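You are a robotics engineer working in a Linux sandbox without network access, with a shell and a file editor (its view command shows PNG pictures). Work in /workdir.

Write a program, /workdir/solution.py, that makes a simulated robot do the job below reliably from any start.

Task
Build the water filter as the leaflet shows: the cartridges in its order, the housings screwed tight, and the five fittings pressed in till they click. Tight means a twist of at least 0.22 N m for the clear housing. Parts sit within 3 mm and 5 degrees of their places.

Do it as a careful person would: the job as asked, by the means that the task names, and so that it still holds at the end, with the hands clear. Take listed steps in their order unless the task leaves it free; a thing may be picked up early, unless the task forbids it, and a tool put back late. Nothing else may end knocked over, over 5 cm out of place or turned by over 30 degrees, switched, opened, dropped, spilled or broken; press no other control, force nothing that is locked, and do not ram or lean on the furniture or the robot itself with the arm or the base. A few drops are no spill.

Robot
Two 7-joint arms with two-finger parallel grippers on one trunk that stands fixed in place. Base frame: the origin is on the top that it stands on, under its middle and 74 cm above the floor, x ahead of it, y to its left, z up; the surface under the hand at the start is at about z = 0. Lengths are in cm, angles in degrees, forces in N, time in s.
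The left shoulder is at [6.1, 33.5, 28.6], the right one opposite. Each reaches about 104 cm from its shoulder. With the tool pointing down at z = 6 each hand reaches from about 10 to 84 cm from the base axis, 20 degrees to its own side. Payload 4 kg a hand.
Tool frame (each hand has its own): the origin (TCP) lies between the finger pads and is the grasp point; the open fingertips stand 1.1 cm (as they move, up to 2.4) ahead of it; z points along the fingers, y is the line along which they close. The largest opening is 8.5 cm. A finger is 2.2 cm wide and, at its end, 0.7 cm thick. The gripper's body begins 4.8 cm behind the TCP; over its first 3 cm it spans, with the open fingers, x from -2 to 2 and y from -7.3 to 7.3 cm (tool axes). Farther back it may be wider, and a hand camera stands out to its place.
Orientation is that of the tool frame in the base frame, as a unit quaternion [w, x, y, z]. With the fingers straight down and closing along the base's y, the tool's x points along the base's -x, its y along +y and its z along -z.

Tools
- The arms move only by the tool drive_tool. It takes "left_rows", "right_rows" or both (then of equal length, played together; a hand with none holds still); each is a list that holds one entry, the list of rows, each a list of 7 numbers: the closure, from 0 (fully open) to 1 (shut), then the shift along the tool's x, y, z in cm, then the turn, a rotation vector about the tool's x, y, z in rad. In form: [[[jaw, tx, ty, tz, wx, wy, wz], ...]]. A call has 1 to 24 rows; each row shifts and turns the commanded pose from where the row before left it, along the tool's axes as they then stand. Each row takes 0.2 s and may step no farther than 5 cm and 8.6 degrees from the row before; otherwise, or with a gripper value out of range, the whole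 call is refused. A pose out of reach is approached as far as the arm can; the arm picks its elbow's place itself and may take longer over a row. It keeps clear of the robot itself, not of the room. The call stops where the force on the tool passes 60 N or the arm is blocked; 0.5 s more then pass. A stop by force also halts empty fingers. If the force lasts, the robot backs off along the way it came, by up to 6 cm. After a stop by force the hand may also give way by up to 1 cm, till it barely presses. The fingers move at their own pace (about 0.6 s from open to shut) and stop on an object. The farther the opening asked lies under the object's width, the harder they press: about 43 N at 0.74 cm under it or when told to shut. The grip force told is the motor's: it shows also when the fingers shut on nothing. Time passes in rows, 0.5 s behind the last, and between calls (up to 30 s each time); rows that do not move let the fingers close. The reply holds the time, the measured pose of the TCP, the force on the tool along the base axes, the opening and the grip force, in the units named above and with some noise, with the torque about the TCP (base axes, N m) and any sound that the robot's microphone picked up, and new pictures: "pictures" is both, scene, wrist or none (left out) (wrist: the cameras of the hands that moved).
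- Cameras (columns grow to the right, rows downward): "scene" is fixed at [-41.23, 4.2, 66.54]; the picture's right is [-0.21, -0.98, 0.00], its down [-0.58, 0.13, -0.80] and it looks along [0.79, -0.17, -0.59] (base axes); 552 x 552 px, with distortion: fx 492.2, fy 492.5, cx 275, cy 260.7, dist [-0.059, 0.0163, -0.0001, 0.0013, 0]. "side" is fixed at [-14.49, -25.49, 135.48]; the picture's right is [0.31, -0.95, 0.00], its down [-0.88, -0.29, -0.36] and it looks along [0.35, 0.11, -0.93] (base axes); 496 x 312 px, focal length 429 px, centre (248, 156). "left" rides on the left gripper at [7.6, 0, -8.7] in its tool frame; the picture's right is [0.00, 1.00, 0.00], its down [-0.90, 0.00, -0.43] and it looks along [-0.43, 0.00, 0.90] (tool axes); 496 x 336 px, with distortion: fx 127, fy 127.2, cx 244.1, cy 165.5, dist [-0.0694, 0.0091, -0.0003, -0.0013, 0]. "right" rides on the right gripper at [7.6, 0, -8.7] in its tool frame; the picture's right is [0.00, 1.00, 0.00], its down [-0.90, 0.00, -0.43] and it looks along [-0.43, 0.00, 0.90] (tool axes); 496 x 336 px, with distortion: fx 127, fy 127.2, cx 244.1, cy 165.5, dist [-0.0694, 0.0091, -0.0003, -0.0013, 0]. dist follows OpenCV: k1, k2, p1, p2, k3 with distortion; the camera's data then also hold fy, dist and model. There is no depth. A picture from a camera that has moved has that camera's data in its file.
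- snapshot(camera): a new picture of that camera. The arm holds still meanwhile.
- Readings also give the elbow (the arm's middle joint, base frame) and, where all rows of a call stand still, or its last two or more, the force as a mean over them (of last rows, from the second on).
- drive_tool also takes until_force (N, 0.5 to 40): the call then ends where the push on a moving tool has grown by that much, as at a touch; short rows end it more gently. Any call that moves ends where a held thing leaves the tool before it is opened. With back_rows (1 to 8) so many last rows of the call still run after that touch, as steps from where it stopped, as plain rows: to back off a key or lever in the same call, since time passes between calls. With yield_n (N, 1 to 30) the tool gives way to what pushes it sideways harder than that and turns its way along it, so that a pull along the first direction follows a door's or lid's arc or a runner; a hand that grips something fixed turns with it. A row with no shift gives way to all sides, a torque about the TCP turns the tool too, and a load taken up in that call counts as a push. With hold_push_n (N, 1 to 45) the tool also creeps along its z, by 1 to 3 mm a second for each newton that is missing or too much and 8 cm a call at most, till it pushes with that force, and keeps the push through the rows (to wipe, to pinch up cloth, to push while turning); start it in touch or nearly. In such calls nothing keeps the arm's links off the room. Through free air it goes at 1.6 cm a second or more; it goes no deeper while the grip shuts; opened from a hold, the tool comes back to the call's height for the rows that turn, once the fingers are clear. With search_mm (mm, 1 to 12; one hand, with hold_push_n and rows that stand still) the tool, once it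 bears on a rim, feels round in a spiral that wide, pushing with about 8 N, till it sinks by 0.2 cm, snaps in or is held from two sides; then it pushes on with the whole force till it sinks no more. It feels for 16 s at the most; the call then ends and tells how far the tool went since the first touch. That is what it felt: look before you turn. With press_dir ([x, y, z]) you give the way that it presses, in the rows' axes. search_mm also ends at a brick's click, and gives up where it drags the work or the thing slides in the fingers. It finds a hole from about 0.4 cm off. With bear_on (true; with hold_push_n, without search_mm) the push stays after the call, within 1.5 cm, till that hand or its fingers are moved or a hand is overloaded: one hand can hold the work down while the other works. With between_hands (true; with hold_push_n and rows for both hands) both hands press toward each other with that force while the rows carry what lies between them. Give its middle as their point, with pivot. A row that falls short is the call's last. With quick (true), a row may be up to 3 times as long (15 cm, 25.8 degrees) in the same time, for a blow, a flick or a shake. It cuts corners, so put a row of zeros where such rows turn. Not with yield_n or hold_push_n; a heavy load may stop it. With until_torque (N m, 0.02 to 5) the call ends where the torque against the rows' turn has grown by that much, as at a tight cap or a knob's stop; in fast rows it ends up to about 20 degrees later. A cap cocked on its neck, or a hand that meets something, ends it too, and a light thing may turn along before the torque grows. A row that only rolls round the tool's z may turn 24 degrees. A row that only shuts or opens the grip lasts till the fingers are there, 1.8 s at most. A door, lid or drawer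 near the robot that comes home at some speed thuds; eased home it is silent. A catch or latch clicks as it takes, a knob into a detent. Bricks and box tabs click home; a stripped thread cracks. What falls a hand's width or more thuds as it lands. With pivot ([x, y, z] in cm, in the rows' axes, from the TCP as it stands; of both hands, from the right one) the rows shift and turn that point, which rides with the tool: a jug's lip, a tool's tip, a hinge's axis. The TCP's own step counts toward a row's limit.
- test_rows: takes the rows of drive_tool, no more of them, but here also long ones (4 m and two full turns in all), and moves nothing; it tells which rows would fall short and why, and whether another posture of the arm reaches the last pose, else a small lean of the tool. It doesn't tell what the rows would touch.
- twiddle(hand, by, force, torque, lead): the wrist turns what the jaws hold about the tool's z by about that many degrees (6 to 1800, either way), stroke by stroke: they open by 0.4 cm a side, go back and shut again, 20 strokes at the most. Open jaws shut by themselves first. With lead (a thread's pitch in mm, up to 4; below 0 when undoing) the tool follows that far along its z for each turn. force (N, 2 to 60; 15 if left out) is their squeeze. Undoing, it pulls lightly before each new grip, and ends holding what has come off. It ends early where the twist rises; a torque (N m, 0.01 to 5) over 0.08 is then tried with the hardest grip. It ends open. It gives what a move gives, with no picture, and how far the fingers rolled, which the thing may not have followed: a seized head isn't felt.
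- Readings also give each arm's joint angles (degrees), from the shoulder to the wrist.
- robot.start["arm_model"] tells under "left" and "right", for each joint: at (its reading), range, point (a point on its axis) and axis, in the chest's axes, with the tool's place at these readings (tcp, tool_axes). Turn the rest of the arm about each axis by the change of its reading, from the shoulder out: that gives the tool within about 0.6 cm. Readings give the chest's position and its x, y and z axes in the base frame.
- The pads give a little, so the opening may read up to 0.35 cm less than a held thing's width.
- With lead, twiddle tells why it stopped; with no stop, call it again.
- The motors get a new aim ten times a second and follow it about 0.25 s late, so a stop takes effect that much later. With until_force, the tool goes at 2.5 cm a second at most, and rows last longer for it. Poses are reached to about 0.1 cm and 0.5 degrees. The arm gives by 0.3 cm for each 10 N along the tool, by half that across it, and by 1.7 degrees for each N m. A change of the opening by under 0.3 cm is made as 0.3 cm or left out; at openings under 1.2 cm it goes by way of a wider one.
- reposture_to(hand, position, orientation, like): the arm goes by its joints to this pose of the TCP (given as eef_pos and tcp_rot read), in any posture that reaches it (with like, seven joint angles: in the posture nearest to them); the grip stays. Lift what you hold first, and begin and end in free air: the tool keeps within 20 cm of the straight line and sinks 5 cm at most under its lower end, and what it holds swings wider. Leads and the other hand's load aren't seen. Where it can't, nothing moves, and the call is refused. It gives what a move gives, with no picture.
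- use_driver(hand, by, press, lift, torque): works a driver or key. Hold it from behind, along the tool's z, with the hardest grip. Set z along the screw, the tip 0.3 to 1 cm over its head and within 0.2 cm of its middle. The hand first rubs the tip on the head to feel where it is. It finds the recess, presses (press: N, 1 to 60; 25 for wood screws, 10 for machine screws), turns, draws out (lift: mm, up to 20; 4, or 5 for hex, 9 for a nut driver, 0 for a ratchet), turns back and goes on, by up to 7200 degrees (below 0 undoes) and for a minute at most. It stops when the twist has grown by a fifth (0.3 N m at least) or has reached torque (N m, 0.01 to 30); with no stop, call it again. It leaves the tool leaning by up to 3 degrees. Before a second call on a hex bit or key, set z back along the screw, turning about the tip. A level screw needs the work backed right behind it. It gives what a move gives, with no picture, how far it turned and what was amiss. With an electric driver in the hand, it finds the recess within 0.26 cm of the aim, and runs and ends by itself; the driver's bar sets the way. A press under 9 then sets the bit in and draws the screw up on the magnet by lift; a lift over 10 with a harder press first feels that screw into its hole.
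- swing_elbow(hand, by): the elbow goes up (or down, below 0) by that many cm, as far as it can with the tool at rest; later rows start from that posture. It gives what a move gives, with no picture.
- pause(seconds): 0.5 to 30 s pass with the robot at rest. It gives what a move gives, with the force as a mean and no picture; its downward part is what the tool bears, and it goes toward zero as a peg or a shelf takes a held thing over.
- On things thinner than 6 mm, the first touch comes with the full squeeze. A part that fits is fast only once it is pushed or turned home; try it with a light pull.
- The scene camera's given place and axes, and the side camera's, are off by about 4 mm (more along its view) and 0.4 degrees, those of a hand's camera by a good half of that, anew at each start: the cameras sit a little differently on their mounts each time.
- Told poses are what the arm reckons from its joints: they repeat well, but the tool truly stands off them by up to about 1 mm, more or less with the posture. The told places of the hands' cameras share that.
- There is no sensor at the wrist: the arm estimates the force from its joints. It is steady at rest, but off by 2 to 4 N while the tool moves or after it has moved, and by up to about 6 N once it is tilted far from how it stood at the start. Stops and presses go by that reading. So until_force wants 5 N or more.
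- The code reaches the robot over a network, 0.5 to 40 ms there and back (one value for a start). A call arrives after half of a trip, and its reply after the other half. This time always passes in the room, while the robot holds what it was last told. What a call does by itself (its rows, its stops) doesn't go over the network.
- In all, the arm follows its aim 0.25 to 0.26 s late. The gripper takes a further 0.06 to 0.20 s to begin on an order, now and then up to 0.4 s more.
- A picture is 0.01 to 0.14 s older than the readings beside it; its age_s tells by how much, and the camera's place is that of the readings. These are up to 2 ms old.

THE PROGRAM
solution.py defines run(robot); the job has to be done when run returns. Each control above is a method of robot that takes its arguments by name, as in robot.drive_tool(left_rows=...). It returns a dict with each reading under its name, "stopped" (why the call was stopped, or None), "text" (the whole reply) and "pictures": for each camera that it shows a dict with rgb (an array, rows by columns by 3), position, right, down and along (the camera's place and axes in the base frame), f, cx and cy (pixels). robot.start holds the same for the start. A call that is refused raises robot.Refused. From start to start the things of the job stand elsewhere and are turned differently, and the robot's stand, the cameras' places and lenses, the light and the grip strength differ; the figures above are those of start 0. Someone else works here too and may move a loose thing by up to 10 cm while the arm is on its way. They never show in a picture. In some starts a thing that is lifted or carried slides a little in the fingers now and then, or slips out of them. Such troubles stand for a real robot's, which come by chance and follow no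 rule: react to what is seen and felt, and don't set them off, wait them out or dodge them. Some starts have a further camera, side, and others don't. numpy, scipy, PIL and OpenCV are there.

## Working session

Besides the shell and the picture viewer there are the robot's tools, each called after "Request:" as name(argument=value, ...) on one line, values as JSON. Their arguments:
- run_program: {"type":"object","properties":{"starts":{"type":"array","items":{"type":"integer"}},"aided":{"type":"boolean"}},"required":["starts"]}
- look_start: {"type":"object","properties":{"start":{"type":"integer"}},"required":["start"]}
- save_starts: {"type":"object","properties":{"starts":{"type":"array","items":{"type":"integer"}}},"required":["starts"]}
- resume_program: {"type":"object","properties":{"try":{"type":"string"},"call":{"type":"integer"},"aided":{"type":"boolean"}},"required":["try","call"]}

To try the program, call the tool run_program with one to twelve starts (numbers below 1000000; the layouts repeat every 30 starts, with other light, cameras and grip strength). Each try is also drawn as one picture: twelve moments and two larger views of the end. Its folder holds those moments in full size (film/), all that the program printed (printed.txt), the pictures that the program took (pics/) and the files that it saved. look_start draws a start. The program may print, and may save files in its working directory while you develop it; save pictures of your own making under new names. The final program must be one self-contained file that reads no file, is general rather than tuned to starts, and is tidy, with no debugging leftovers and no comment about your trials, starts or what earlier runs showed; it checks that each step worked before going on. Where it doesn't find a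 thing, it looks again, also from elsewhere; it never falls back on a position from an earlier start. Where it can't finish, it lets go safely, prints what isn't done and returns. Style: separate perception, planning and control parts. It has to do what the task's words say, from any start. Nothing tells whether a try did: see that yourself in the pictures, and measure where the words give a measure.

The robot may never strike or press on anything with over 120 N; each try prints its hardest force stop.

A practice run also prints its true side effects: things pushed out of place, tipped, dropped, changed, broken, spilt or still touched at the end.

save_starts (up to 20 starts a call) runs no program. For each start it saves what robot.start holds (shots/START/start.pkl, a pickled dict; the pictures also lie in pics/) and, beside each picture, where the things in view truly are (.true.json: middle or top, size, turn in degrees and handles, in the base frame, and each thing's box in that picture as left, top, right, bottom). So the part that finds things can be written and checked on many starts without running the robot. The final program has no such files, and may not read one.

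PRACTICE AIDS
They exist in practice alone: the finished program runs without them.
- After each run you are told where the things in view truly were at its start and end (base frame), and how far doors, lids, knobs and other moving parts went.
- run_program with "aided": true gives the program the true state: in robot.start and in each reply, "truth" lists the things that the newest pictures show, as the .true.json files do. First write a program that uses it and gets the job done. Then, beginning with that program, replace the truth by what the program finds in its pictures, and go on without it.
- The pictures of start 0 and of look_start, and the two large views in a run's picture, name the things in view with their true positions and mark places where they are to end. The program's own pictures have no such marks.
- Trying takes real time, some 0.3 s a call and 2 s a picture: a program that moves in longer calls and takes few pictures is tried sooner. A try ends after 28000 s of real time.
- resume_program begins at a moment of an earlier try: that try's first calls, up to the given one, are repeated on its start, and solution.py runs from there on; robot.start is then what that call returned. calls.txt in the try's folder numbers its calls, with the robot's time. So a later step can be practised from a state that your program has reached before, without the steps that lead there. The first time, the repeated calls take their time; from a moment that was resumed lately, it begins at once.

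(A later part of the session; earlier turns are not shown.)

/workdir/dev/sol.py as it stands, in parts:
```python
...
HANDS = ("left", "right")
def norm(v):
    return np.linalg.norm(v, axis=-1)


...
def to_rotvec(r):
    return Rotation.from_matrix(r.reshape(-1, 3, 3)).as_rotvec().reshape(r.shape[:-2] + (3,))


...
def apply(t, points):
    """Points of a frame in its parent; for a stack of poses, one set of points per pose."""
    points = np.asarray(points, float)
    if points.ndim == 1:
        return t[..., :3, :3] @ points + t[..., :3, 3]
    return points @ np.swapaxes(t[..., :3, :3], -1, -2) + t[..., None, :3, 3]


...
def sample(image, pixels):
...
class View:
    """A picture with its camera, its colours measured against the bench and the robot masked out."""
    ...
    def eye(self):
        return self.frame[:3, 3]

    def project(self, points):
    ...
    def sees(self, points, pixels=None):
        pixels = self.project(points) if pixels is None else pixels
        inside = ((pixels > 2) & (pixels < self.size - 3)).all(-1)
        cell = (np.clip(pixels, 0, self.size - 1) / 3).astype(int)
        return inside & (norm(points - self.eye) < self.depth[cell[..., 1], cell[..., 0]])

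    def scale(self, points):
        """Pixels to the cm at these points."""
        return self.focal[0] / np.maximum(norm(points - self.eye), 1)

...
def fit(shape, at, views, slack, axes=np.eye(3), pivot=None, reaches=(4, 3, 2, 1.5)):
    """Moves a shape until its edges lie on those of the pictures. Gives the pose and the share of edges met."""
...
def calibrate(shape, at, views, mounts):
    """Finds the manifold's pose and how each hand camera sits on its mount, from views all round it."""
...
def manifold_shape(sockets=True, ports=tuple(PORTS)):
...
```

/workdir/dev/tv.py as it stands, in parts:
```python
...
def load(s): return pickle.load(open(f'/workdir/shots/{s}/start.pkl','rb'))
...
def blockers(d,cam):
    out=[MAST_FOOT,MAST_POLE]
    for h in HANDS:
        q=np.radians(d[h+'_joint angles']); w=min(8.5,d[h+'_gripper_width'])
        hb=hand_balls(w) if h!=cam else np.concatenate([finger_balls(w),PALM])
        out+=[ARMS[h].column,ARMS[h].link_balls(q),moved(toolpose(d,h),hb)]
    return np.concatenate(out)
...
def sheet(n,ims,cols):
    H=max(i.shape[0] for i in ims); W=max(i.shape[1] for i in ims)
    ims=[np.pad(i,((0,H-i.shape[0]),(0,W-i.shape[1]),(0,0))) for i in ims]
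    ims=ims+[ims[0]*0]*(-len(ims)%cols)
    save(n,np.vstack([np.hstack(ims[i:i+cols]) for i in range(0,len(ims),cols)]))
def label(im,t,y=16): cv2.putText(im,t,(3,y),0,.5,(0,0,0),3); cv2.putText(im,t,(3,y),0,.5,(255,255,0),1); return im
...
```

Request:
run_program(starts=[0,1,2,3,4,5,6,7,8,9,10,11])

```text
start 0: the program ran to its end; ended at 60 s after 39 calls; force stops 0; side effects: none; picture: runs/020_start0/film.png
truly, at the start (base frame, cm): red seal middle [23.8, 14.5, 1.9], turned -37.0 degrees; core tube middle [10.1, 3.0, 5.6], turned -28.0 degrees; white cartridge middle [14.6, 24.6, 3.6], turned 178.0 degrees; grey collar middle [26.6, -25.9, 0.6], turned -165.0 degrees; red seal middle [31.0, 9.1, 1.9], turned -37.0 degrees; core tube middle [12.5, 7.6, 5.6], turned -28.0 degrees; black cartridge middle [3.8, -12.0, 3.6], turned -74.0 degrees; grey collar middle [36.0, -50.5, 0.6], turned 177.0 degrees; red seal middle [38.2, 3.8, 1.9], turned -37.0 degrees; core tube middle [15.0, 12.2, 5.6], turned -28.0 degrees; orange cartridge middle [24.1, 26.3, 3.6], turned 155.0 degrees; grey collar middle [41.9, -46.9, 0.6], turned 145.0 degrees; clear housing middle [55.1, -37.0, 2.9], turned -141.0 degrees; clear housing middle [30.1, -37.5, 2.9], turned -3.0 degrees; clear housing middle [65.2, -41.7, 2.9], turned -169.0 degrees; pressure gauge middle [21.1, -19.4, 1.8], turned -1.0 degrees
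truly, at the end (base frame, cm): red seal middle [23.8, 14.5, 1.9], turned -37.0 degrees; core tube middle [10.1, 3.0, 5.6], turned -28.0 degrees; white cartridge middle [14.6, 24.6, 3.6], turned 178.0 degrees; grey collar middle [26.6, -25.9, 0.6], turned -165.0 degrees; red seal middle [31.0, 9.1, 1.9], turned -37.0 degrees; core tube middle [12.5, 7.6, 5.6], turned -28.0 degrees; black cartridge middle [3.8, -12.0, 3.6], turned -74.0 degrees; grey collar middle [36.0, -50.5, 0.6], turned 177.0 degrees; red seal middle [38.2, 3.8, 1.9], turned -37.0 degrees; core tube middle [15.0, 12.2, 5.6], turned -28.0 degrees; orange cartridge middle [24.1, 26.3, 3.6], turned 155.0 degrees; grey collar middle [41.9, -46.9, 0.6], turned 145.0 degrees; clear housing middle [55.1, -37.0, 2.9], turned -141.0 degrees; clear housing middle [30.1, -37.5, 2.9], turned -3.0 degrees; clear housing middle [65.2, -41.7, 2.9], turned -169.0 degrees; pressure gauge middle [21.1, -19.4, 1.8], turned -1.0 degrees
t 60.0 cpu 3.72194782

start 1: the program ran to its end; ended at 59 s after 39 calls; force stops 0; side effects: none; picture: runs/020_start1/film.png
truly, at the start (base frame, cm): red seal middle [24.7, 17.2, 1.9], turned -45.0 degrees; core tube middle [10.2, -2.3, 5.6], turned -39.0 degrees; white cartridge middle [2.8, 14.8, 3.6], turned 43.0 degrees; grey collar middle [28.5, -30.9, 0.6], turned 159.0 degrees; red seal middle [31.1, 10.9, 1.9], turned -45.0 degrees; core tube middle [13.5, 1.7, 5.6], turned -39.0 degrees; black cartridge middle [11.5, 11.6, 3.6], turned -135.0 degrees; grey collar middle [41.7, -43.5, 0.6], turned 17.0 degrees; red seal middle [37.6, 4.5, 1.9], turned -45.0 degrees; core tube middle [16.8, 5.7, 5.6], turned -39.0 degrees; orange cartridge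 middle [18.1, -18.1, 3.6], turned -175.0 degrees; grey collar middle [64.7, -34.7, 0.6], turned -157.0 degrees; clear housing middle [49.3, -36.5, 2.9], turned -114.0 degrees; clear housing middle [68.7, -46.3, 2.9], turned -16.0 degrees; clear housing middle [53.3, -53.9, 2.9], turned -169.0 degrees; pressure gauge middle [57.7, -19.3, 1.8], turned 114.0 degrees
truly, at the end (base frame, cm): red seal middle [24.7, 17.2, 1.9], turned -45.0 degrees; core tube middle [10.2, -2.3, 5.6], turned -39.0 degrees; white cartridge middle [2.8, 14.8, 3.6], turned 43.0 degrees; grey collar middle [28.5, -30.9, 0.6], turned 159.0 degrees; red seal middle [31.1, 10.9, 1.9], turned -45.0 degrees; core tube middle [13.5, 1.7, 5.6], turned -39.0 degrees; black cartridge middle [11.5, 11.6, 3.6], turned -135.0 degrees; grey collar middle [41.7, -43.5, 0.6], turned 17.0 degrees; red seal middle [37.6, 4.5, 1.9], turned -45.0 degrees; core tube middle [16.8, 5.7, 5.6], turned -39.0 degrees; orange cartridge middle [18.1, -18.1, 3.6], turned -175.0 degrees; grey collar middle [64.7, -34.7, 0.6], turned -157.0 degrees; clear housing middle [49.3, -36.5, 2.9], turned -114.0 degrees; clear housing middle [68.7, -46.3, 2.9], turned -16.0 degrees; clear housing middle [53.3, -53.9, 2.9], turned -169.0 degrees; pressure gauge middle [57.7, -19.3, 1.8], turned 114.0 degrees
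t 59.3 cpu 3.825826429

start 2: the program ran to its end; ended at 76 s after 41 calls; force stops 0; side effects: none; picture: runs/020_start2/film.png
truly, at the start (base frame, cm): red seal middle [36.3, 41.8, 1.9], turned -90.0 degrees; core tube middle [17.4, 47.4, 5.6], turned -98.0 degrees; white cartridge middle [9.5, 41.8, 3.6], turned 107.0 degrees; grey collar middle [14.9, -11.0, 0.6], turned 119.0 degrees; red seal middle [36.4, 32.8, 1.9], turned -90.0 degrees; core tube middle [22.5, 46.7, 5.6], turned -98.0 degrees; black cartridge middle [5.9, 19.9, 3.6], turned -108.0 degrees; grey collar middle [45.8, -5.6, 0.6], turned 17.0 degrees; red seal middle [36.5, 23.9, 1.9], turned -90.0 degrees; core tube middle [27.7, 46.0, 5.6], turned -98.0 degrees; orange cartridge middle [42.2, 49.7, 3.6], turned 72.0 degrees; grey collar middle [-0.7, 11.5, 0.6], turned 30.0 degrees; clear housing middle [4.2, -16.5, 2.9], turned -149.0 degrees; clear housing middle [44.3, -19.8, 2.9], turned -71.0 degrees; clear housing middle [17.1, -32.2, 2.9], turned 98.0 degrees; pressure gauge middle [45.2, 11.6, 1.8], turned -123.0 degrees
truly, at the end (base frame, cm): red seal middle [36.3, 41.8, 1.9], turned -90.0 degrees; core tube middle [17.4, 47.4, 5.6], turned -98.0 degrees; white cartridge middle [9.5, 41.8, 3.6], turned 107.0 degrees; grey collar middle [14.9, -11.0, 0.6], turned 119.0 degrees; red seal middle [36.4, 32.8, 1.9], turned -90.0 degrees; core tube middle [22.5, 46.7, 5.6], turned -98.0 degrees; black cartridge middle [5.9, 19.9, 3.6], turned -108.0 degrees; grey collar middle [45.8, -5.6, 0.6], turned 17.0 degrees; red seal middle [36.5, 23.9, 1.9], turned -90.0 degrees; core tube middle [27.7, 46.0, 5.6], turned -98.0 degrees; orange cartridge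 middle [42.2, 49.7, 3.6], turned 72.0 degrees; grey collar middle [-0.7, 11.5, 0.6], turned 30.0 degrees; clear housing middle [4.2, -16.5, 2.9], turned -149.0 degrees; clear housing middle [44.3, -19.8, 2.9], turned -71.0 degrees; clear housing middle [17.1, -32.2, 2.9], turned 98.0 degrees; pressure gauge middle [45.2, 11.6, 1.8], turned -123.0 degrees
t 75.9 cpu 3.293997981

start 3: the program ran to its end; ended at 65 s after 37 calls; force stops 0; side effects: none; picture: runs/020_start3/film.png
truly, at the start (base frame, cm): red seal middle [41.0, 28.9, 1.9], turned -87.0 degrees; core tube middle [23.4, 27.3, 5.6], turned -93.0 degrees; white cartridge middle [16.5, 25.6, 3.6], turned -83.0 degrees; grey collar middle [33.4, -50.9, 0.6], turned 11.0 degrees; red seal middle [41.4, 19.9, 1.9], turned -87.0 degrees; core tube middle [28.6, 27.0, 5.6], turned -93.0 degrees; black cartridge middle [36.1, 43.8, 3.6], turned -148.0 degrees; grey collar middle [15.3, -12.8, 0.6], turned -171.0 degrees; red seal middle [41.8, 10.9, 1.9], turned -87.0 degrees; core tube middle [33.8, 26.8, 5.6], turned -93.0 degrees; orange cartridge middle [57.4, 32.9, 3.6], turned 106.0 degrees; grey collar middle [21.3, -37.1, 0.6], turned -139.0 degrees; clear housing middle [3.2, -19.8, 2.9], turned 7.0 degrees; clear housing middle [35.6, -38.2, 2.9], turned -86.0 degrees; clear housing middle [28.4, -26.2, 2.9], turned -179.0 degrees; pressure gauge middle [11.8, 2.3, 1.8], turned -138.0 degrees
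truly, at the end (base frame, cm): red seal middle [41.0, 28.9, 1.9], turned -87.0 degrees; core tube middle [23.4, 27.3, 5.6], turned -93.0 degrees; white cartridge middle [16.5, 25.6, 3.6], turned -83.0 degrees; grey collar middle [33.4, -50.9, 0.6], turned 11.0 degrees; red seal middle [41.4, 19.9, 1.9], turned -87.0 degrees; core tube middle [28.6, 27.0, 5.6], turned -93.0 degrees; black cartridge middle [36.1, 43.8, 3.6], turned -148.0 degrees; grey collar middle [15.3, -12.8, 0.6], turned -171.0 degrees; red seal middle [41.8, 10.9, 1.9], turned -87.0 degrees; core tube middle [33.8, 26.8, 5.6], turned -93.0 degrees; orange cartridge middle [57.4, 32.9, 3.6], turned 106.0 degrees; grey collar middle [21.3, -37.1, 0.6], turned -139.0 degrees; clear housing middle [3.2, -19.8, 2.9], turned 7.0 degrees; clear housing middle [35.6, -38.2, 2.9], turned -86.0 degrees; clear housing middle [28.4, -26.2, 2.9], turned -179.0 degrees; pressure gauge middle [11.8, 2.3, 1.8], turned -138.0 degrees
t 65.2 cpu 3.007401912

start 4: the program ran to its end; ended at 63 s after 38 calls; force stops 0; side effects: none; picture: runs/020_start4/film.png
truly, at the start (base frame, cm): red seal middle [45.9, 38.8, 1.9], turned -89.0 degrees; core tube middle [16.2, 39.7, 5.6], turned -111.0 degrees; white cartridge middle [37.2, 49.6, 3.6], turned -56.0 degrees; grey collar middle [18.5, -14.8, 0.6], turned -60.0 degrees; red seal middle [46.1, 29.8, 1.9], turned -89.0 degrees; core tube middle [21.0, 37.8, 5.6], turned -111.0 degrees; black cartridge middle [15.7, 23.9, 3.6], turned -37.0 degrees; grey collar middle [10.8, 13.7, 0.6], turned -149.0 degrees; red seal middle [46.3, 20.8, 1.9], turned -89.0 degrees; core tube middle [25.9, 36.0, 5.6], turned -111.0 degrees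; orange cartridge middle [10.5, 48.4, 3.6], turned -165.0 degrees; grey collar middle [16.4, 11.5, 0.6], turned 15.0 degrees; clear housing middle [7.5, -17.5, 2.9], turned -158.0 degrees; clear housing middle [29.9, -32.0, 2.9], turned 151.0 degrees; clear housing middle [28.3, -18.2, 2.9], turned -161.0 degrees; pressure gauge middle [9.8, -2.1, 1.8], turned 59.0 degrees
truly, at the end (base frame, cm): red seal middle [45.9, 38.8, 1.9], turned -89.0 degrees; core tube middle [16.2, 39.7, 5.6], turned -111.0 degrees; white cartridge middle [37.2, 49.6, 3.6], turned -56.0 degrees; grey collar middle [18.5, -14.8, 0.6], turned -60.0 degrees; red seal middle [46.1, 29.8, 1.9], turned -89.0 degrees; core tube middle [21.0, 37.8, 5.6], turned -111.0 degrees; black cartridge middle [15.7, 23.9, 3.6], turned -37.0 degrees; grey collar middle [10.8, 13.7, 0.6], turned -149.0 degrees; red seal middle [46.3, 20.8, 1.9], turned -89.0 degrees; core tube middle [25.9, 36.0, 5.6], turned -111.0 degrees; orange cartridge middle [10.5, 48.4, 3.6], turned -165.0 degrees; grey collar middle [16.4, 11.5, 0.6], turned 15.0 degrees; clear housing middle [7.5, -17.5, 2.9], turned -158.0 degrees; clear housing middle [29.9, -32.0, 2.9], turned 151.0 degrees; clear housing middle [28.3, -18.2, 2.9], turned -161.0 degrees; pressure gauge middle [9.8, -2.1, 1.8], turned 59.0 degrees
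t 63.4 cpu 3.129257755

start 5: the program ran to its end; ended at 59 s after 37 calls; force stops 0; side effects: none; picture: runs/020_start5/film.png
truly, at the start (base frame, cm): red seal middle [43.6, 16.0, 1.9], turned -81.0 degrees; core tube middle [24.4, 20.9, 5.6], turned -89.0 degrees; white cartridge middle [25.1, 27.6, 3.6], turned -118.0 degrees; grey collar middle [16.9, -5.1, 0.6], turned 30.0 degrees; red seal middle [45.1, 7.1, 1.9], turned -81.0 degrees; core tube middle [29.6, 20.9, 5.6], turned -89.0 degrees; black cartridge middle [8.8, -2.5, 3.6], turned 138.0 degrees; grey collar middle [53.7, -44.8, 0.6], turned -69.0 degrees; red seal middle [46.6, -1.8, 1.9], turned -81.0 degrees; core tube middle [34.8, 21.0, 5.6], turned -89.0 degrees; orange cartridge middle [31.9, 36.7, 3.6], turned 2.0 degrees; grey collar middle [37.5, -50.3, 0.6], turned 112.0 degrees; clear housing middle [26.6, -37.5, 2.9], turned -60.0 degrees; clear housing middle [4.8, -18.7, 2.9], turned -135.0 degrees; clear housing middle [10.8, -49.0, 2.9], turned -30.0 degrees; pressure gauge middle [56.2, -32.2, 1.8], turned 105.0 degrees
truly, at the end (base frame, cm): red seal middle [43.6, 16.0, 1.9], turned -81.0 degrees; core tube middle [24.4, 20.9, 5.6], turned -89.0 degrees; white cartridge middle [25.1, 27.6, 3.6], turned -118.0 degrees; grey collar middle [16.9, -5.1, 0.6], turned 30.0 degrees; red seal middle [45.1, 7.1, 1.9], turned -81.0 degrees; core tube middle [29.6, 20.9, 5.6], turned -89.0 degrees; black cartridge middle [8.8, -2.5, 3.6], turned 138.0 degrees; grey collar middle [53.7, -44.8, 0.6], turned -69.0 degrees; red seal middle [46.6, -1.8, 1.9], turned -81.0 degrees; core tube middle [34.8, 21.0, 5.6], turned -89.0 degrees; orange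 cartridge middle [31.9, 36.7, 3.6], turned 2.0 degrees; grey collar middle [37.5, -50.3, 0.6], turned 112.0 degrees; clear housing middle [26.6, -37.5, 2.9], turned -60.0 degrees; clear housing middle [4.8, -18.7, 2.9], turned -135.0 degrees; clear housing middle [10.8, -49.0, 2.9], turned -30.0 degrees; pressure gauge middle [56.2, -32.2, 1.8], turned 105.0 degrees
t 59.2 cpu 2.983531083

start 6: the program ran to its end; ended at 60 s after 39 calls; force stops 0; side effects: none; picture: runs/020_start6/film.png
truly, at the start (base frame, cm): red seal middle [25.5, 14.4, 1.9], turned -51.0 degrees; core tube middle [12.0, -0.3, 5.6], turned -52.0 degrees; white cartridge middle [20.7, 22.4, 3.6], turned 103.0 degrees; grey collar middle [21.7, -26.3, 0.6], turned -166.0 degrees; red seal middle [31.1, 7.4, 1.9], turned -51.0 degrees; core tube middle [16.1, 2.9, 5.6], turned -52.0 degrees; black cartridge middle [15.4, 16.7, 3.6], turned 78.0 degrees; grey collar middle [19.5, -18.7, 0.6], turned -139.0 degrees; red seal middle [36.8, 0.3, 1.9], turned -51.0 degrees; core tube middle [20.1, 6.1, 5.6], turned -52.0 degrees; orange cartridge middle [6.0, 13.9, 3.6], turned -69.0 degrees; grey collar middle [59.6, -32.5, 0.6], turned -41.0 degrees; clear housing middle [33.6, -39.8, 2.9], turned 17.0 degrees; clear housing middle [71.7, -13.8, 2.9], turned -77.0 degrees; clear housing middle [48.1, -53.4, 2.9], turned -84.0 degrees; pressure gauge middle [49.8, -17.6, 1.3], turned 162.0 degrees
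truly, at the end (base frame, cm): red seal middle [25.5, 14.4, 1.9], turned -51.0 degrees; core tube middle [12.0, -0.3, 5.6], turned -52.0 degrees; white cartridge middle [20.7, 22.4, 3.6], turned 103.0 degrees; grey collar middle [21.7, -26.3, 0.6], turned -166.0 degrees; red seal middle [31.1, 7.4, 1.9], turned -51.0 degrees; core tube middle [16.1, 2.9, 5.6], turned -52.0 degrees; black cartridge middle [15.4, 16.7, 3.6], turned 78.0 degrees; grey collar middle [19.5, -18.7, 0.6], turned -139.0 degrees; red seal middle [36.8, 0.3, 1.9], turned -51.0 degrees; core tube middle [20.1, 6.1, 5.6], turned -52.0 degrees; orange cartridge middle [6.0, 13.9, 3.6], turned -69.0 degrees; grey collar middle [59.6, -32.5, 0.6], turned -41.0 degrees; clear housing middle [33.6, -39.8, 2.9], turned 17.0 degrees; clear housing middle [71.7, -13.8, 2.9], turned -77.0 degrees; clear housing middle [48.1, -53.4, 2.9], turned -84.0 degrees; pressure gauge middle [49.8, -17.6, 1.3], turned 162.0 degrees
t 59.9 cpu 3.795058624

start 7: the program ran to its end; ended at 63 s after 38 calls; force stops 0; side effects: none; picture: runs/020_start7/film.png
truly, at the start (base frame, cm): red seal middle [43.0, 46.5, 1.9], turned -90.0 degrees; core tube middle [14.7, 48.3, 5.6], turned -88.0 degrees; white cartridge middle [12.5, 61.6, 3.6], turned 74.0 degrees; grey collar middle [21.7, -6.8, 0.6], turned 86.0 degrees; red seal middle [43.0, 37.5, 1.9], turned -90.0 degrees; core tube middle [19.9, 48.5, 5.6], turned -88.0 degrees; black cartridge middle [37.3, 64.2, 3.6], turned 166.0 degrees; grey collar middle [15.4, -13.5, 0.6], turned -169.0 degrees; red seal middle [43.0, 28.5, 1.9], turned -90.0 degrees; core tube middle [25.1, 48.7, 5.6], turned -88.0 degrees; orange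 cartridge middle [30.2, 71.4, 3.6], turned -51.0 degrees; grey collar middle [50.6, -18.3, 0.6], turned -75.0 degrees; clear housing middle [9.1, 12.2, 2.9], turned -50.0 degrees; clear housing middle [28.8, -17.9, 2.9], turned 64.0 degrees; clear housing middle [56.4, -13.0, 2.9], turned -59.0 degrees; pressure gauge middle [39.3, 20.7, 1.3], turned 149.0 degrees
truly, at the end (base frame, cm): red seal middle [43.0, 46.5, 1.9], turned -90.0 degrees; core tube middle [14.7, 48.3, 5.6], turned -88.0 degrees; white cartridge middle [12.5, 61.6, 3.6], turned 74.0 degrees; grey collar middle [21.7, -6.8, 0.6], turned 86.0 degrees; red seal middle [43.0, 37.5, 1.9], turned -90.0 degrees; core tube middle [19.9, 48.5, 5.6], turned -88.0 degrees; black cartridge middle [37.3, 64.2, 3.6], turned 166.0 degrees; grey collar middle [15.4, -13.5, 0.6], turned -169.0 degrees; red seal middle [43.0, 28.5, 1.9], turned -90.0 degrees; core tube middle [25.1, 48.7, 5.6], turned -88.0 degrees; orange cartridge middle [30.2, 71.4, 3.6], turned -51.0 degrees; grey collar middle [50.6, -18.3, 0.6], turned -75.0 degrees; clear housing middle [9.1, 12.2, 2.9], turned -50.0 degrees; clear housing middle [28.8, -17.9, 2.9], turned 64.0 degrees; clear housing middle [56.4, -13.0, 2.9], turned -59.0 degrees; pressure gauge middle [39.3, 20.7, 1.3], turned 149.0 degrees
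t 63.2 cpu 3.071666453

start 8: the program ran to its end; ended at 60 s after 37 calls; force stops 0; side effects: none; picture: runs/020_start8/film.png
truly, at the start (base frame, cm): red seal middle [44.1, 8.1, 1.9], turned -86.0 degrees; core tube middle [20.8, 12.2, 5.6], turned -97.0 degrees; white cartridge middle [33.0, 20.1, 3.6], turned -167.0 degrees; grey collar middle [26.0, -56.5, 0.6], turned 167.0 degrees; red seal middle [44.7, -0.9, 1.9], turned -86.0 degrees; core tube middle [25.9, 11.6, 5.6], turned -97.0 degrees; black cartridge middle [7.4, -16.8, 3.6], turned 153.0 degrees; grey collar middle [28.4, -50.2, 0.6], turned -55.0 degrees; red seal middle [45.3, -9.9, 1.9], turned -86.0 degrees; core tube middle [31.1, 10.9, 5.6], turned -97.0 degrees; orange cartridge middle [12.4, -2.0, 3.6], turned 135.0 degrees; grey collar middle [14.2, -15.8, 0.6], turned 87.0 degrees; clear housing middle [21.4, -49.4, 5.5], turned -87.0 degrees; clear housing middle [55.1, -48.0, 2.9], turned 88.0 degrees; clear housing middle [46.2, -60.3, 2.9], turned -179.0 degrees; pressure gauge middle [14.7, -42.0, 1.8], turned -131.0 degrees
truly, at the end (base frame, cm): red seal middle [44.1, 8.1, 1.9], turned -86.0 degrees; core tube middle [20.8, 12.2, 5.6], turned -97.0 degrees; white cartridge middle [33.0, 20.1, 3.6], turned -167.0 degrees; grey collar middle [26.0, -56.5, 0.6], turned 167.0 degrees; red seal middle [44.7, -0.9, 1.9], turned -86.0 degrees; core tube middle [25.9, 11.6, 5.6], turned -97.0 degrees; black cartridge middle [7.4, -16.8, 3.6], turned 153.0 degrees; grey collar middle [28.4, -50.2, 0.6], turned -55.0 degrees; red seal middle [45.3, -9.9, 1.9], turned -86.0 degrees; core tube middle [31.1, 10.9, 5.6], turned -97.0 degrees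; orange cartridge middle [12.4, -2.0, 3.6], turned 135.0 degrees; grey collar middle [14.2, -15.8, 0.6], turned 87.0 degrees; clear housing middle [21.4, -49.4, 5.5], turned -87.0 degrees; clear housing middle [55.1, -48.0, 2.9], turned 88.0 degrees; clear housing middle [46.2, -60.3, 2.9], turned -179.0 degrees; pressure gauge middle [14.7, -42.0, 1.8], turned -131.0 degrees
t 59.8 cpu 3.02358892

start 9: the program ran to its end; ended at 77 s after 41 calls; force stops 0; side effects: none; picture: runs/020_start9/film.png
truly, at the start (base frame, cm): red seal middle [47.4, 49.2, 1.9], turned -97.0 degrees; core tube middle [21.8, 48.4, 5.6], turned -95.0 degrees; white cartridge middle [43.2, 70.2, 3.6], turned 176.0 degrees; grey collar middle [20.2, -16.3, 0.6], turned -98.0 degrees; red seal middle [46.3, 40.3, 1.9], turned -97.0 degrees; core tube middle [27.0, 48.0, 5.6], turned -95.0 degrees; black cartridge middle [23.3, 57.5, 3.6], turned 160.0 degrees; grey collar middle [52.3, -9.6, 0.6], turned -121.0 degrees; red seal middle [45.3, 31.3, 1.9], turned -97.0 degrees; core tube middle [32.2, 47.5, 5.6], turned -95.0 degrees; orange cartridge middle [11.7, 59.1, 3.6], turned 78.0 degrees; grey collar middle [35.4, -0.7, 0.6], turned -122.0 degrees; clear housing middle [28.4, -26.6, 2.9], turned 34.0 degrees; clear housing middle [12.7, -4.0, 2.9], turned -99.0 degrees; clear housing middle [9.4, 12.2, 2.9], turned 125.0 degrees; pressure gauge middle [26.9, -5.6, 1.8], turned 59.0 degrees
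truly, at the end (base frame, cm): red seal middle [47.4, 49.2, 1.9], turned -97.0 degrees; core tube middle [21.8, 48.4, 5.6], turned -95.0 degrees; white cartridge middle [43.2, 70.2, 3.6], turned 176.0 degrees; grey collar middle [20.2, -16.3, 0.6], turned -98.0 degrees; red seal middle [46.3, 40.3, 1.9], turned -97.0 degrees; core tube middle [27.0, 48.0, 5.6], turned -95.0 degrees; black cartridge middle [23.3, 57.5, 3.6], turned 160.0 degrees; grey collar middle [52.3, -9.6, 0.6], turned -121.0 degrees; red seal middle [45.3, 31.3, 1.9], turned -97.0 degrees; core tube middle [32.2, 47.5, 5.6], turned -95.0 degrees; orange cartridge middle [11.7, 59.1, 3.6], turned 78.0 degrees; grey collar middle [35.4, -0.7, 0.6], turned -122.0 degrees; clear housing middle [28.4, -26.6, 2.9], turned 34.0 degrees; clear housing middle [12.7, -4.0, 2.9], turned -99.0 degrees; clear housing middle [9.4, 12.2, 2.9], turned 125.0 degrees; pressure gauge middle [26.9, -5.6, 1.8], turned 59.0 degrees
t 77.4 cpu 3.283652336

start 10: the program ran to its end; ended at 55 s after 36 calls; force stops 0; side effects: none; picture: runs/020_start10/film.png
truly, at the start (base frame, cm): red seal middle [37.9, 23.9, 1.9], turned -84.0 degrees; core tube middle [17.0, 25.7, 5.6], turned -94.0 degrees; white cartridge middle [41.1, 45.6, 3.6], turned 28.0 degrees; grey collar middle [10.6, -8.2, 0.6], turned -12.0 degrees; red seal middle [38.8, 15.0, 1.9], turned -84.0 degrees; core tube middle [22.2, 25.4, 5.6], turned -94.0 degrees; black cartridge middle [26.7, 32.6, 3.6], turned 99.0 degrees; grey collar middle [17.9, -29.7, 0.6], turned -77.0 degrees; red seal middle [39.7, 6.0, 1.9], turned -84.0 degrees; core tube middle [27.4, 25.0, 5.6], turned -94.0 degrees; orange cartridge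 middle [38.4, 31.8, 3.6], turned -15.0 degrees; grey collar middle [15.9, 1.0, 0.6], turned 115.0 degrees; clear housing middle [42.9, -40.9, 2.9], turned -121.0 degrees; clear housing middle [9.9, -17.6, 2.9], turned -153.0 degrees; clear housing middle [9.3, -45.7, 2.9], turned 122.0 degrees; pressure gauge middle [15.8, 9.0, 1.8], turned -102.0 degrees
truly, at the end (base frame, cm): red seal middle [37.9, 23.9, 1.9], turned -84.0 degrees; core tube middle [17.0, 25.7, 5.6], turned -94.0 degrees; white cartridge middle [41.1, 45.6, 3.6], turned 28.0 degrees; grey collar middle [10.6, -8.2, 0.6], turned -12.0 degrees; red seal middle [38.8, 15.0, 1.9], turned -84.0 degrees; core tube middle [22.2, 25.4, 5.6], turned -94.0 degrees; black cartridge middle [26.7, 32.6, 3.6], turned 99.0 degrees; grey collar middle [17.9, -29.7, 0.6], turned -77.0 degrees; red seal middle [39.7, 6.0, 1.9], turned -84.0 degrees; core tube middle [27.4, 25.0, 5.6], turned -94.0 degrees; orange cartridge middle [38.4, 31.8, 3.6], turned -15.0 degrees; grey collar middle [15.9, 1.0, 0.6], turned 115.0 degrees; clear housing middle [42.9, -40.9, 2.9], turned -121.0 degrees; clear housing middle [9.9, -17.6, 2.9], turned -153.0 degrees; clear housing middle [9.3, -45.7, 2.9], turned 122.0 degrees; pressure gauge middle [15.8, 9.0, 1.8], turned -102.0 degrees
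t 54.8 cpu 3.11588862

start 11: the program ran to its end; ended at 63 s after 38 calls; force stops 0; side effects: none; picture: runs/020_start11/film.png
truly, at the start (base frame, cm): red seal middle [40.2, 38.1, 1.9], turned -92.0 degrees; core tube middle [17.7, 36.3, 5.6], turned -86.0 degrees; white cartridge middle [35.5, 47.0, 3.6], turned -163.0 degrees; grey collar middle [36.0, -9.5, 0.6], turned -94.0 degrees; red seal middle [39.9, 29.1, 1.9], turned -92.0 degrees; core tube middle [22.9, 36.7, 5.6], turned -86.0 degrees; black cartridge middle [14.2, 46.4, 3.6], turned -147.0 degrees; grey collar middle [6.8, -8.2, 0.6], turned 44.0 degrees; red seal middle [39.5, 20.1, 1.9], turned -92.0 degrees; core tube middle [28.1, 37.0, 5.6], turned -86.0 degrees; orange cartridge middle [9.8, 15.0, 3.6], turned 108.0 degrees; grey collar middle [53.4, -25.7, 0.6], turned 31.0 degrees; clear housing middle [23.5, -19.5, 5.5], turned -90.0 degrees; clear housing middle [11.6, -21.0, 2.9], turned -103.0 degrees; clear housing middle [20.9, -32.7, 2.9], turned -11.0 degrees; pressure gauge middle [38.4, 11.8, 1.8], turned -20.0 degrees
truly, at the end (base frame, cm): red seal middle [40.2, 38.1, 1.9], turned -92.0 degrees; core tube middle [17.7, 36.3, 5.6], turned -86.0 degrees; white cartridge middle [35.5, 47.0, 3.6], turned -163.0 degrees; grey collar middle [36.0, -9.5, 0.6], turned -94.0 degrees; red seal middle [39.9, 29.1, 1.9], turned -92.0 degrees; core tube middle [22.9, 36.7, 5.6], turned -86.0 degrees; black cartridge middle [14.2, 46.4, 3.6], turned -147.0 degrees; grey collar middle [6.8, -8.2, 0.6], turned 44.0 degrees; red seal middle [39.5, 20.1, 1.9], turned -92.0 degrees; core tube middle [28.1, 37.0, 5.6], turned -86.0 degrees; orange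 cartridge middle [9.8, 15.0, 3.6], turned 108.0 degrees; grey collar middle [53.4, -25.7, 0.6], turned 31.0 degrees; clear housing middle [23.5, -19.5, 5.5], turned -90.0 degrees; clear housing middle [11.6, -21.0, 2.9], turned -103.0 degrees; clear housing middle [20.9, -32.7, 2.9], turned -11.0 degrees; pressure gauge middle [38.4, 11.8, 1.8], turned -20.0 degrees
t 62.7 cpu 3.137262702
```

```bash
cd /workdir
ls runs/020_start0 runs/020_start0/* | head -30; grep -h 'path cost' runs/020_*/log.txt | awk '{print $7,$9,$11}' | python3 -c "
import sys,numpy as np
a=np.loadtxt(sys.stdin); print(len(a),np.percentile(np.abs(a),[50,90,99,100],axis=0))"; grep -h -c remedy runs/020_*/log.txt | tr '\n' ' '; sed -n 1,14p runs/020_start9/log.txt | cut -c1-190; grep -h -A1 remedy runs/020_start[29]/log.txt | cut -c1-200
```

```text
runs/020_start0/calls.txt
runs/020_start0/film.png
runs/020_start0/log.txt
runs/020_start0/printed.txt
runs/020_start0/solution.py

runs/020_start0:
calls.txt
film
film.png
log.txt
pics
printed.txt
solution.py
views

runs/020_start0/film:
00_0s.png
01_7s.png
02_13s.png
03_13s.png
04_21s.png
05_28s.png
06_34s.png
07_41s.png
08_48s.png
09_48s.png
10_57s.png
11_60s.png

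239 [[ 0.11    0.8     9.    ]
 [ 0.22    2.52   25.2   ]
 [ 0.3424 37.878  49.48  ]
 [ 0.55   47.2    56.    ]]
0 0 0 0 3 0 0 0 0 0 0 3   #0 view 0 scene eye [-21.99 112.23 103.1 ]
  #0 view 1 right eye [29.82  3.68 37.64]
  #0 view 2 left eye [37.34 63.96 39.34]
  #0 view 3 side eye [ 65.63  -4.98 145.67]
  #1 drive r n11  t5 p[46.05, -33.47, 37.97] F[-1.5, 0.2, 2.2] M0.08 w8.53 q[19, 12, 26, 80, -5, 89, 97]  
     path cost 5.0 rows 11 miss 0.08 qerr 2.1 swivel 7 cpu 2
   remedy raise_elbow left
   remedy clear_other left
   remedy go_aside left
  #2 drive l n15  t8 p[31.28, 21.68, 23.96] F[0.9, 0.9, -0.7] M-0.09 w8.53 q[14, 1, -10, 119, 1, 60, -90]  
     path cost 4.7 rows 15 miss 0.12 qerr 2.0 swivel 0 cpu 2
  #3 drive l n15  t12 p[30.83, 15.58, 19.86] F[0.9, 2.6, 0.2] M0.34 w8.53 q[15, 9, -23, 120, 5, 52, 17]  
  #4 drive l n15  t15 p[29.0, 9.31, 15.9] F[0.9, 1.1, -0.1] M0.22 w8.53 q[6, 23, -50, 119, 23, 48, 109]  
     path cost 6.5 rows 30 miss 0.06 qerr 3.6 swivel 20 cpu 2
   remedy raise_elbow left
   remedy clear_other left
   remedy go_aside left
  #2 drive l n15  t8 p[31.31, 21.7, 23.93] F[0.3, -0.4, 1.1] M-0.07 w8.52 q[14, 1, -10, 119, 0, 60, -89]  
--
   remedy raise_elbow left
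   remedy clear_other left
   remedy go_aside left
  #2 drive l n15  t8 p[31.28, 21.68, 23.96] F[0.9, 0.9, -0.7] M-0.09 w8.53 q[14, 1, -10, 119, 1, 60, -90]  
```

```bash
cd /workdir; for f in runs/020_*/log.txt; do awk -v f=$f '/drive/{a=b;b=$0} /path cost/{if($9>6){print f; print a; print b; print}}' $f; done | sed 's/F\[.*w8.5[0-9]//' | cut -c1-150 | head -40
cd dev; cat >> tv.py <<'E'
def runview(run,i,mounts=None):
    d=pickle.load(open(f'/workdir/runs/{run}/views/{i:03d}.pkl','rb'))
    v=View(d['picture'],blockers(d['state'],d['camera']),d['bench'].astype(float),d['camera']); v.state=d['state']; v.n=i; v.call=d['call']
    v.frame=v.told@(d['mount'] if mounts is None else mounts.get(d['camera'],np.eye(4))); return v
def runviews(run): return [runview(run,i) for i in range(len(glob.glob(f'/workdir/runs/{run}/views/*.pkl')))]
def ortho(views,at,z=0,low=(-62,-38),high=(62,48),cell=.2):
    xs,ys=np.meshgrid(np.arange(low[0],high[0],cell),np.arange(high[1],low[1],-cell)); P=apply(at,np.stack([xs,ys,xs*0+z],-1).reshape(-1,3))
    tot=0;W=0
    for v in views:
        px=v.project(P); l=P-v.eye; w=(v.sees(P,px)*(v.scale(P)*l[:,2]/norm(l))**2)**2; tot=tot+sample(v.colour,px)*w[:,None]; W=W+w
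    return np.ascontiguousarray(np.clip(tot/(W[:,None]+1e-3)*120,0,255).astype(np.uint8).reshape(xs.shape+(3,)))
E
cat > t6.py <<'E'
from tv import *
M=pickle.load(open('manif.pkl','rb')); out={}; ims=[]
for s in range(12):
    vs=runviews(f'020_start{s}'); hv=[v for v in vs if v.camera in HANDS]
    mounts={h:np.eye(4) for h in HANDS}; t=time.time()
    at,sup=fit(manifold_shape(),M[s],hv[2:],[2,2,0,0,0,.05],reaches=(6,4))
    at=calibrate(manifold_shape(),at,hv[2:],mounts)
    for v in hv: v.frame=v.told@mounts[v.camera]
    sups=[fit(manifold_shape(),at,[v],[0]*6,reaches=(1.5,))[1] for v in hv[2:10]]
    print(s,len(vs),at[:3,3],[np.r_[m[:3,3],np.degrees(to_rotvec(m[:3,:3]))] for m in mounts.values()],np.round(min(sups),2),'%.1f'%(time.time()-t))
    out[s]=(at,mounts)
    if s in(0,4,8,9): ims.append(label(ortho(hv,at,0,cell=.14),str(s)))
pickle.dump(out,open('cal.pkl','wb')); sheet('ortho',ims,2)
E
python3 t6.py
```

```text
runs/020_start10/log.txt
  #21 drive r n6  t36 p[19.51, -45.44, 16.58]  q[-30, 13, 10, 128, 1, 61, 39]  
  #23 drive r n12  t40 p[13.42, -4.01, 16.24]  q[92, 11, 20, 126, -6, 44, -99]  
     path cost 3.0 rows 12 miss 0.06 qerr 36.7 swivel 4 cpu 3
runs/020_start11/log.txt
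  #22 drive r n6  t43 p[19.22, -29.78, 18.17]  q[-5, 21, 10, 127, -13, 74, 54]  
  #24 drive r n8  t46 p[8.54, -3.07, 18.13]  q[110, 9, 29, 124, -6, 48, -78]  
     path cost 2.2 rows 8 miss 0.06 qerr 38.6 swivel 5 cpu 3
runs/020_start11/log.txt
  #24 drive r n8  t46 p[8.54, -3.07, 18.13]  q[110, 9, 29, 124, -6, 48, -78]  
  #26 drive r n8  t50 p[38.8, 5.08, 16.05]  q[44, 35, -7, 87, 5, 59, 7]  
     path cost 1.9 rows 8 miss 0.20 qerr 25.0 swivel -5 cpu 3
runs/020_start3/log.txt
  #1 drive r n15  t5 p[42.29, -50.4, 38.03]  q[-25, 12, 1, 79, 0, 89, 91]  
  #2 drive l n11  t8 p[29.08, -3.82, 17.05]  q[29, 20, -7, 134, -91, 30, -132]  
     path cost 6.5 rows 11 miss 0.05 qerr 17.7 swivel 3 cpu 1
runs/020_start4/log.txt
  #1 drive r n11  t4 p[45.98, -33.62, 38.02]  q[19, 12, 26, 80, -5, 89, 96]  
  #2 drive l n12  t8 p[29.55, 0.42, 17.04]  q[47, 19, 25, 138, -86, 46, -128]  
     path cost 7.9 rows 12 miss 0.07 qerr 8.3 swivel -8 cpu 2
runs/020_start4/log.txt
  #22 drive r n6  t43 p[20.06, -29.52, 18.17]  q[10, 23, 28, 126, -17, 77, 61]  
  #24 drive r n8  t46 p[9.24, -2.78, 18.22]  q[111, 10, 31, 123, -6, 48, -46]  
     path cost 2.2 rows 8 miss 0.12 qerr 25.7 swivel 5 cpu 3
runs/020_start4/log.txt
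  #24 drive r n8  t46 p[9.24, -2.78, 18.22]  q[111, 10, 31, 123, -6, 48, -46]  
  #26 drive r n7  t48 p[39.65, 5.37, 16.02]  q[58, 35, 15, 86, -10, 60, 20]  
     path cost 1.8 rows 7 miss 0.23 qerr 9.7 swivel 8 cpu 3
runs/020_start6/log.txt
  #31 drive l n5  t45 p[42.27, 16.52, 24.0]  q[56, 19, 43, 102, -14, 65, -74]  
  #32 drive r n11  t48 p[-2.68, 15.18, 16.23]  q[115, 33, 24, 91, -15, 59, -118]  
     path cost 3.6 rows 11 miss 0.08 qerr 47.2 swivel 12 cpu 3
runs/020_start8/log.txt
  #17 drive r n11  t32 p[27.31, -3.1, 15.9]  q[76, 20, 28, 115, -12, 48, -132]  
  #19 drive r n13  t36 p[49.1, -50.58, 16.11]  q[-42, 33, -30, 94, 19, 57, 6]  
     path cost 3.1 rows 13 miss 0.55 qerr 41.0 swivel -18 cpu 2
runs/020_start8/log.txt
  #23 drive r n5  t40 p[21.71, -40.05, 26.46]  q[-50, 3, -25, 117, 0, 82, -5]  
  #25 drive r n5  t42 p[39.52, -34.35, 16.17]  q[0, 16, 3, 119, -2, 46, -56]  
     path cost 1.2 rows 5 miss 0.14 qerr 29.8 swivel 1 cpu 2
0 21 [ 32.74 -13.9    0.  ] [array([ 0.  ,  0.05, -0.46, -0.11, -0.05, -0.08]), array([ 0.21,  0.21,  0.14, -0.11, -0.07, -0.41])] 0.65 0.9
1 21 [ 32.67 -13.92  -0.  ] [array([ 0.07,  0.12,  0.16,  0.06,  0.17, -0.44]), array([ 0.12,  0.37, -0.35,  0.06, -0.15, -0.11])] 0.63 0.9
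2 21 [23.31 16.98 -0.  ] [array([ 0.15,  0.11,  0.43, -0.15,  0.1 , -0.27]), array([ 0.22,  0.02, -0.41, -0.06,  0.06,  0.02])] 0.58 0.9
3 21 [28.35  2.11 -0.  ] [array([ 0.21, -0.01, -0.05, -0.02,  0.14, -0.22]), array([ 0.02, -0.01,  0.05,  0.05,  0.18, -0.05])] 0.59 1.0
4 21 [28.26 11.93 -0.01] [array([ 0.01,  0.15, -0.25,  0.11, -0.12, -0.  ]), array([ 0.13,  0.23, -0.03, -0.02,  0.29, -0.06])] 0.51 1.0
5 21 [28.38 -8.05 -0.  ] [array([-0.01, -0.  ,  0.03, -0.02,  0.18, -0.03]), array([ 0.25, -0.01, -0.49,  0.04,  0.1 ,  0.11])] 0.59 0.9
6 21 [ 32.78 -13.95   0.  ] [array([ 0.11, -0.08,  0.01, -0.01,  0.02,  0.02]), array([0.11, 0.  , 0.24, 0.12, 0.06, 0.02])] 0.71 0.9
7 21 [28.21 22.02 -0.  ] [array([-0.06,  0.04,  0.51, -0.01,  0.04, -0.02]), array([ 0.01,  0.13, -0.06, -0.03,  0.14,  0.01])] 0.44 0.9
8 21 [ 28.27 -18.03  -0.  ] [array([ 0.22, -0.08,  0.38,  0.04,  0.11,  0.  ]), array([ 0.07,  0.11, -0.37,  0.07, -0.  , -0.13])] 0.63 0.9
9 21 [28.33 21.99 -0.  ] [array([ 0.01,  0.04, -0.25,  0.01, -0.09,  0.21]), array([ 0.02, -0.09, -0.07,  0.01,  0.02,  0.16])] 0.62 0.9
10 21 [28.27  1.95 -0.  ] [array([ 0.03, -0.02, -0.12, -0.1 ,  0.03, -0.09]), array([-0.03,  0.21, -0.23,  0.06,  0.12, -0.1 ])] 0.66 0.9
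11 21 [28.28 12.    0.  ] [array([ 0.12,  0.  , -0.09, -0.23, -0.15,  0.28]), array([ 0.08,  0.06,  0.11, -0.05,  0.09, -0.03])] 0.58 0.9
```

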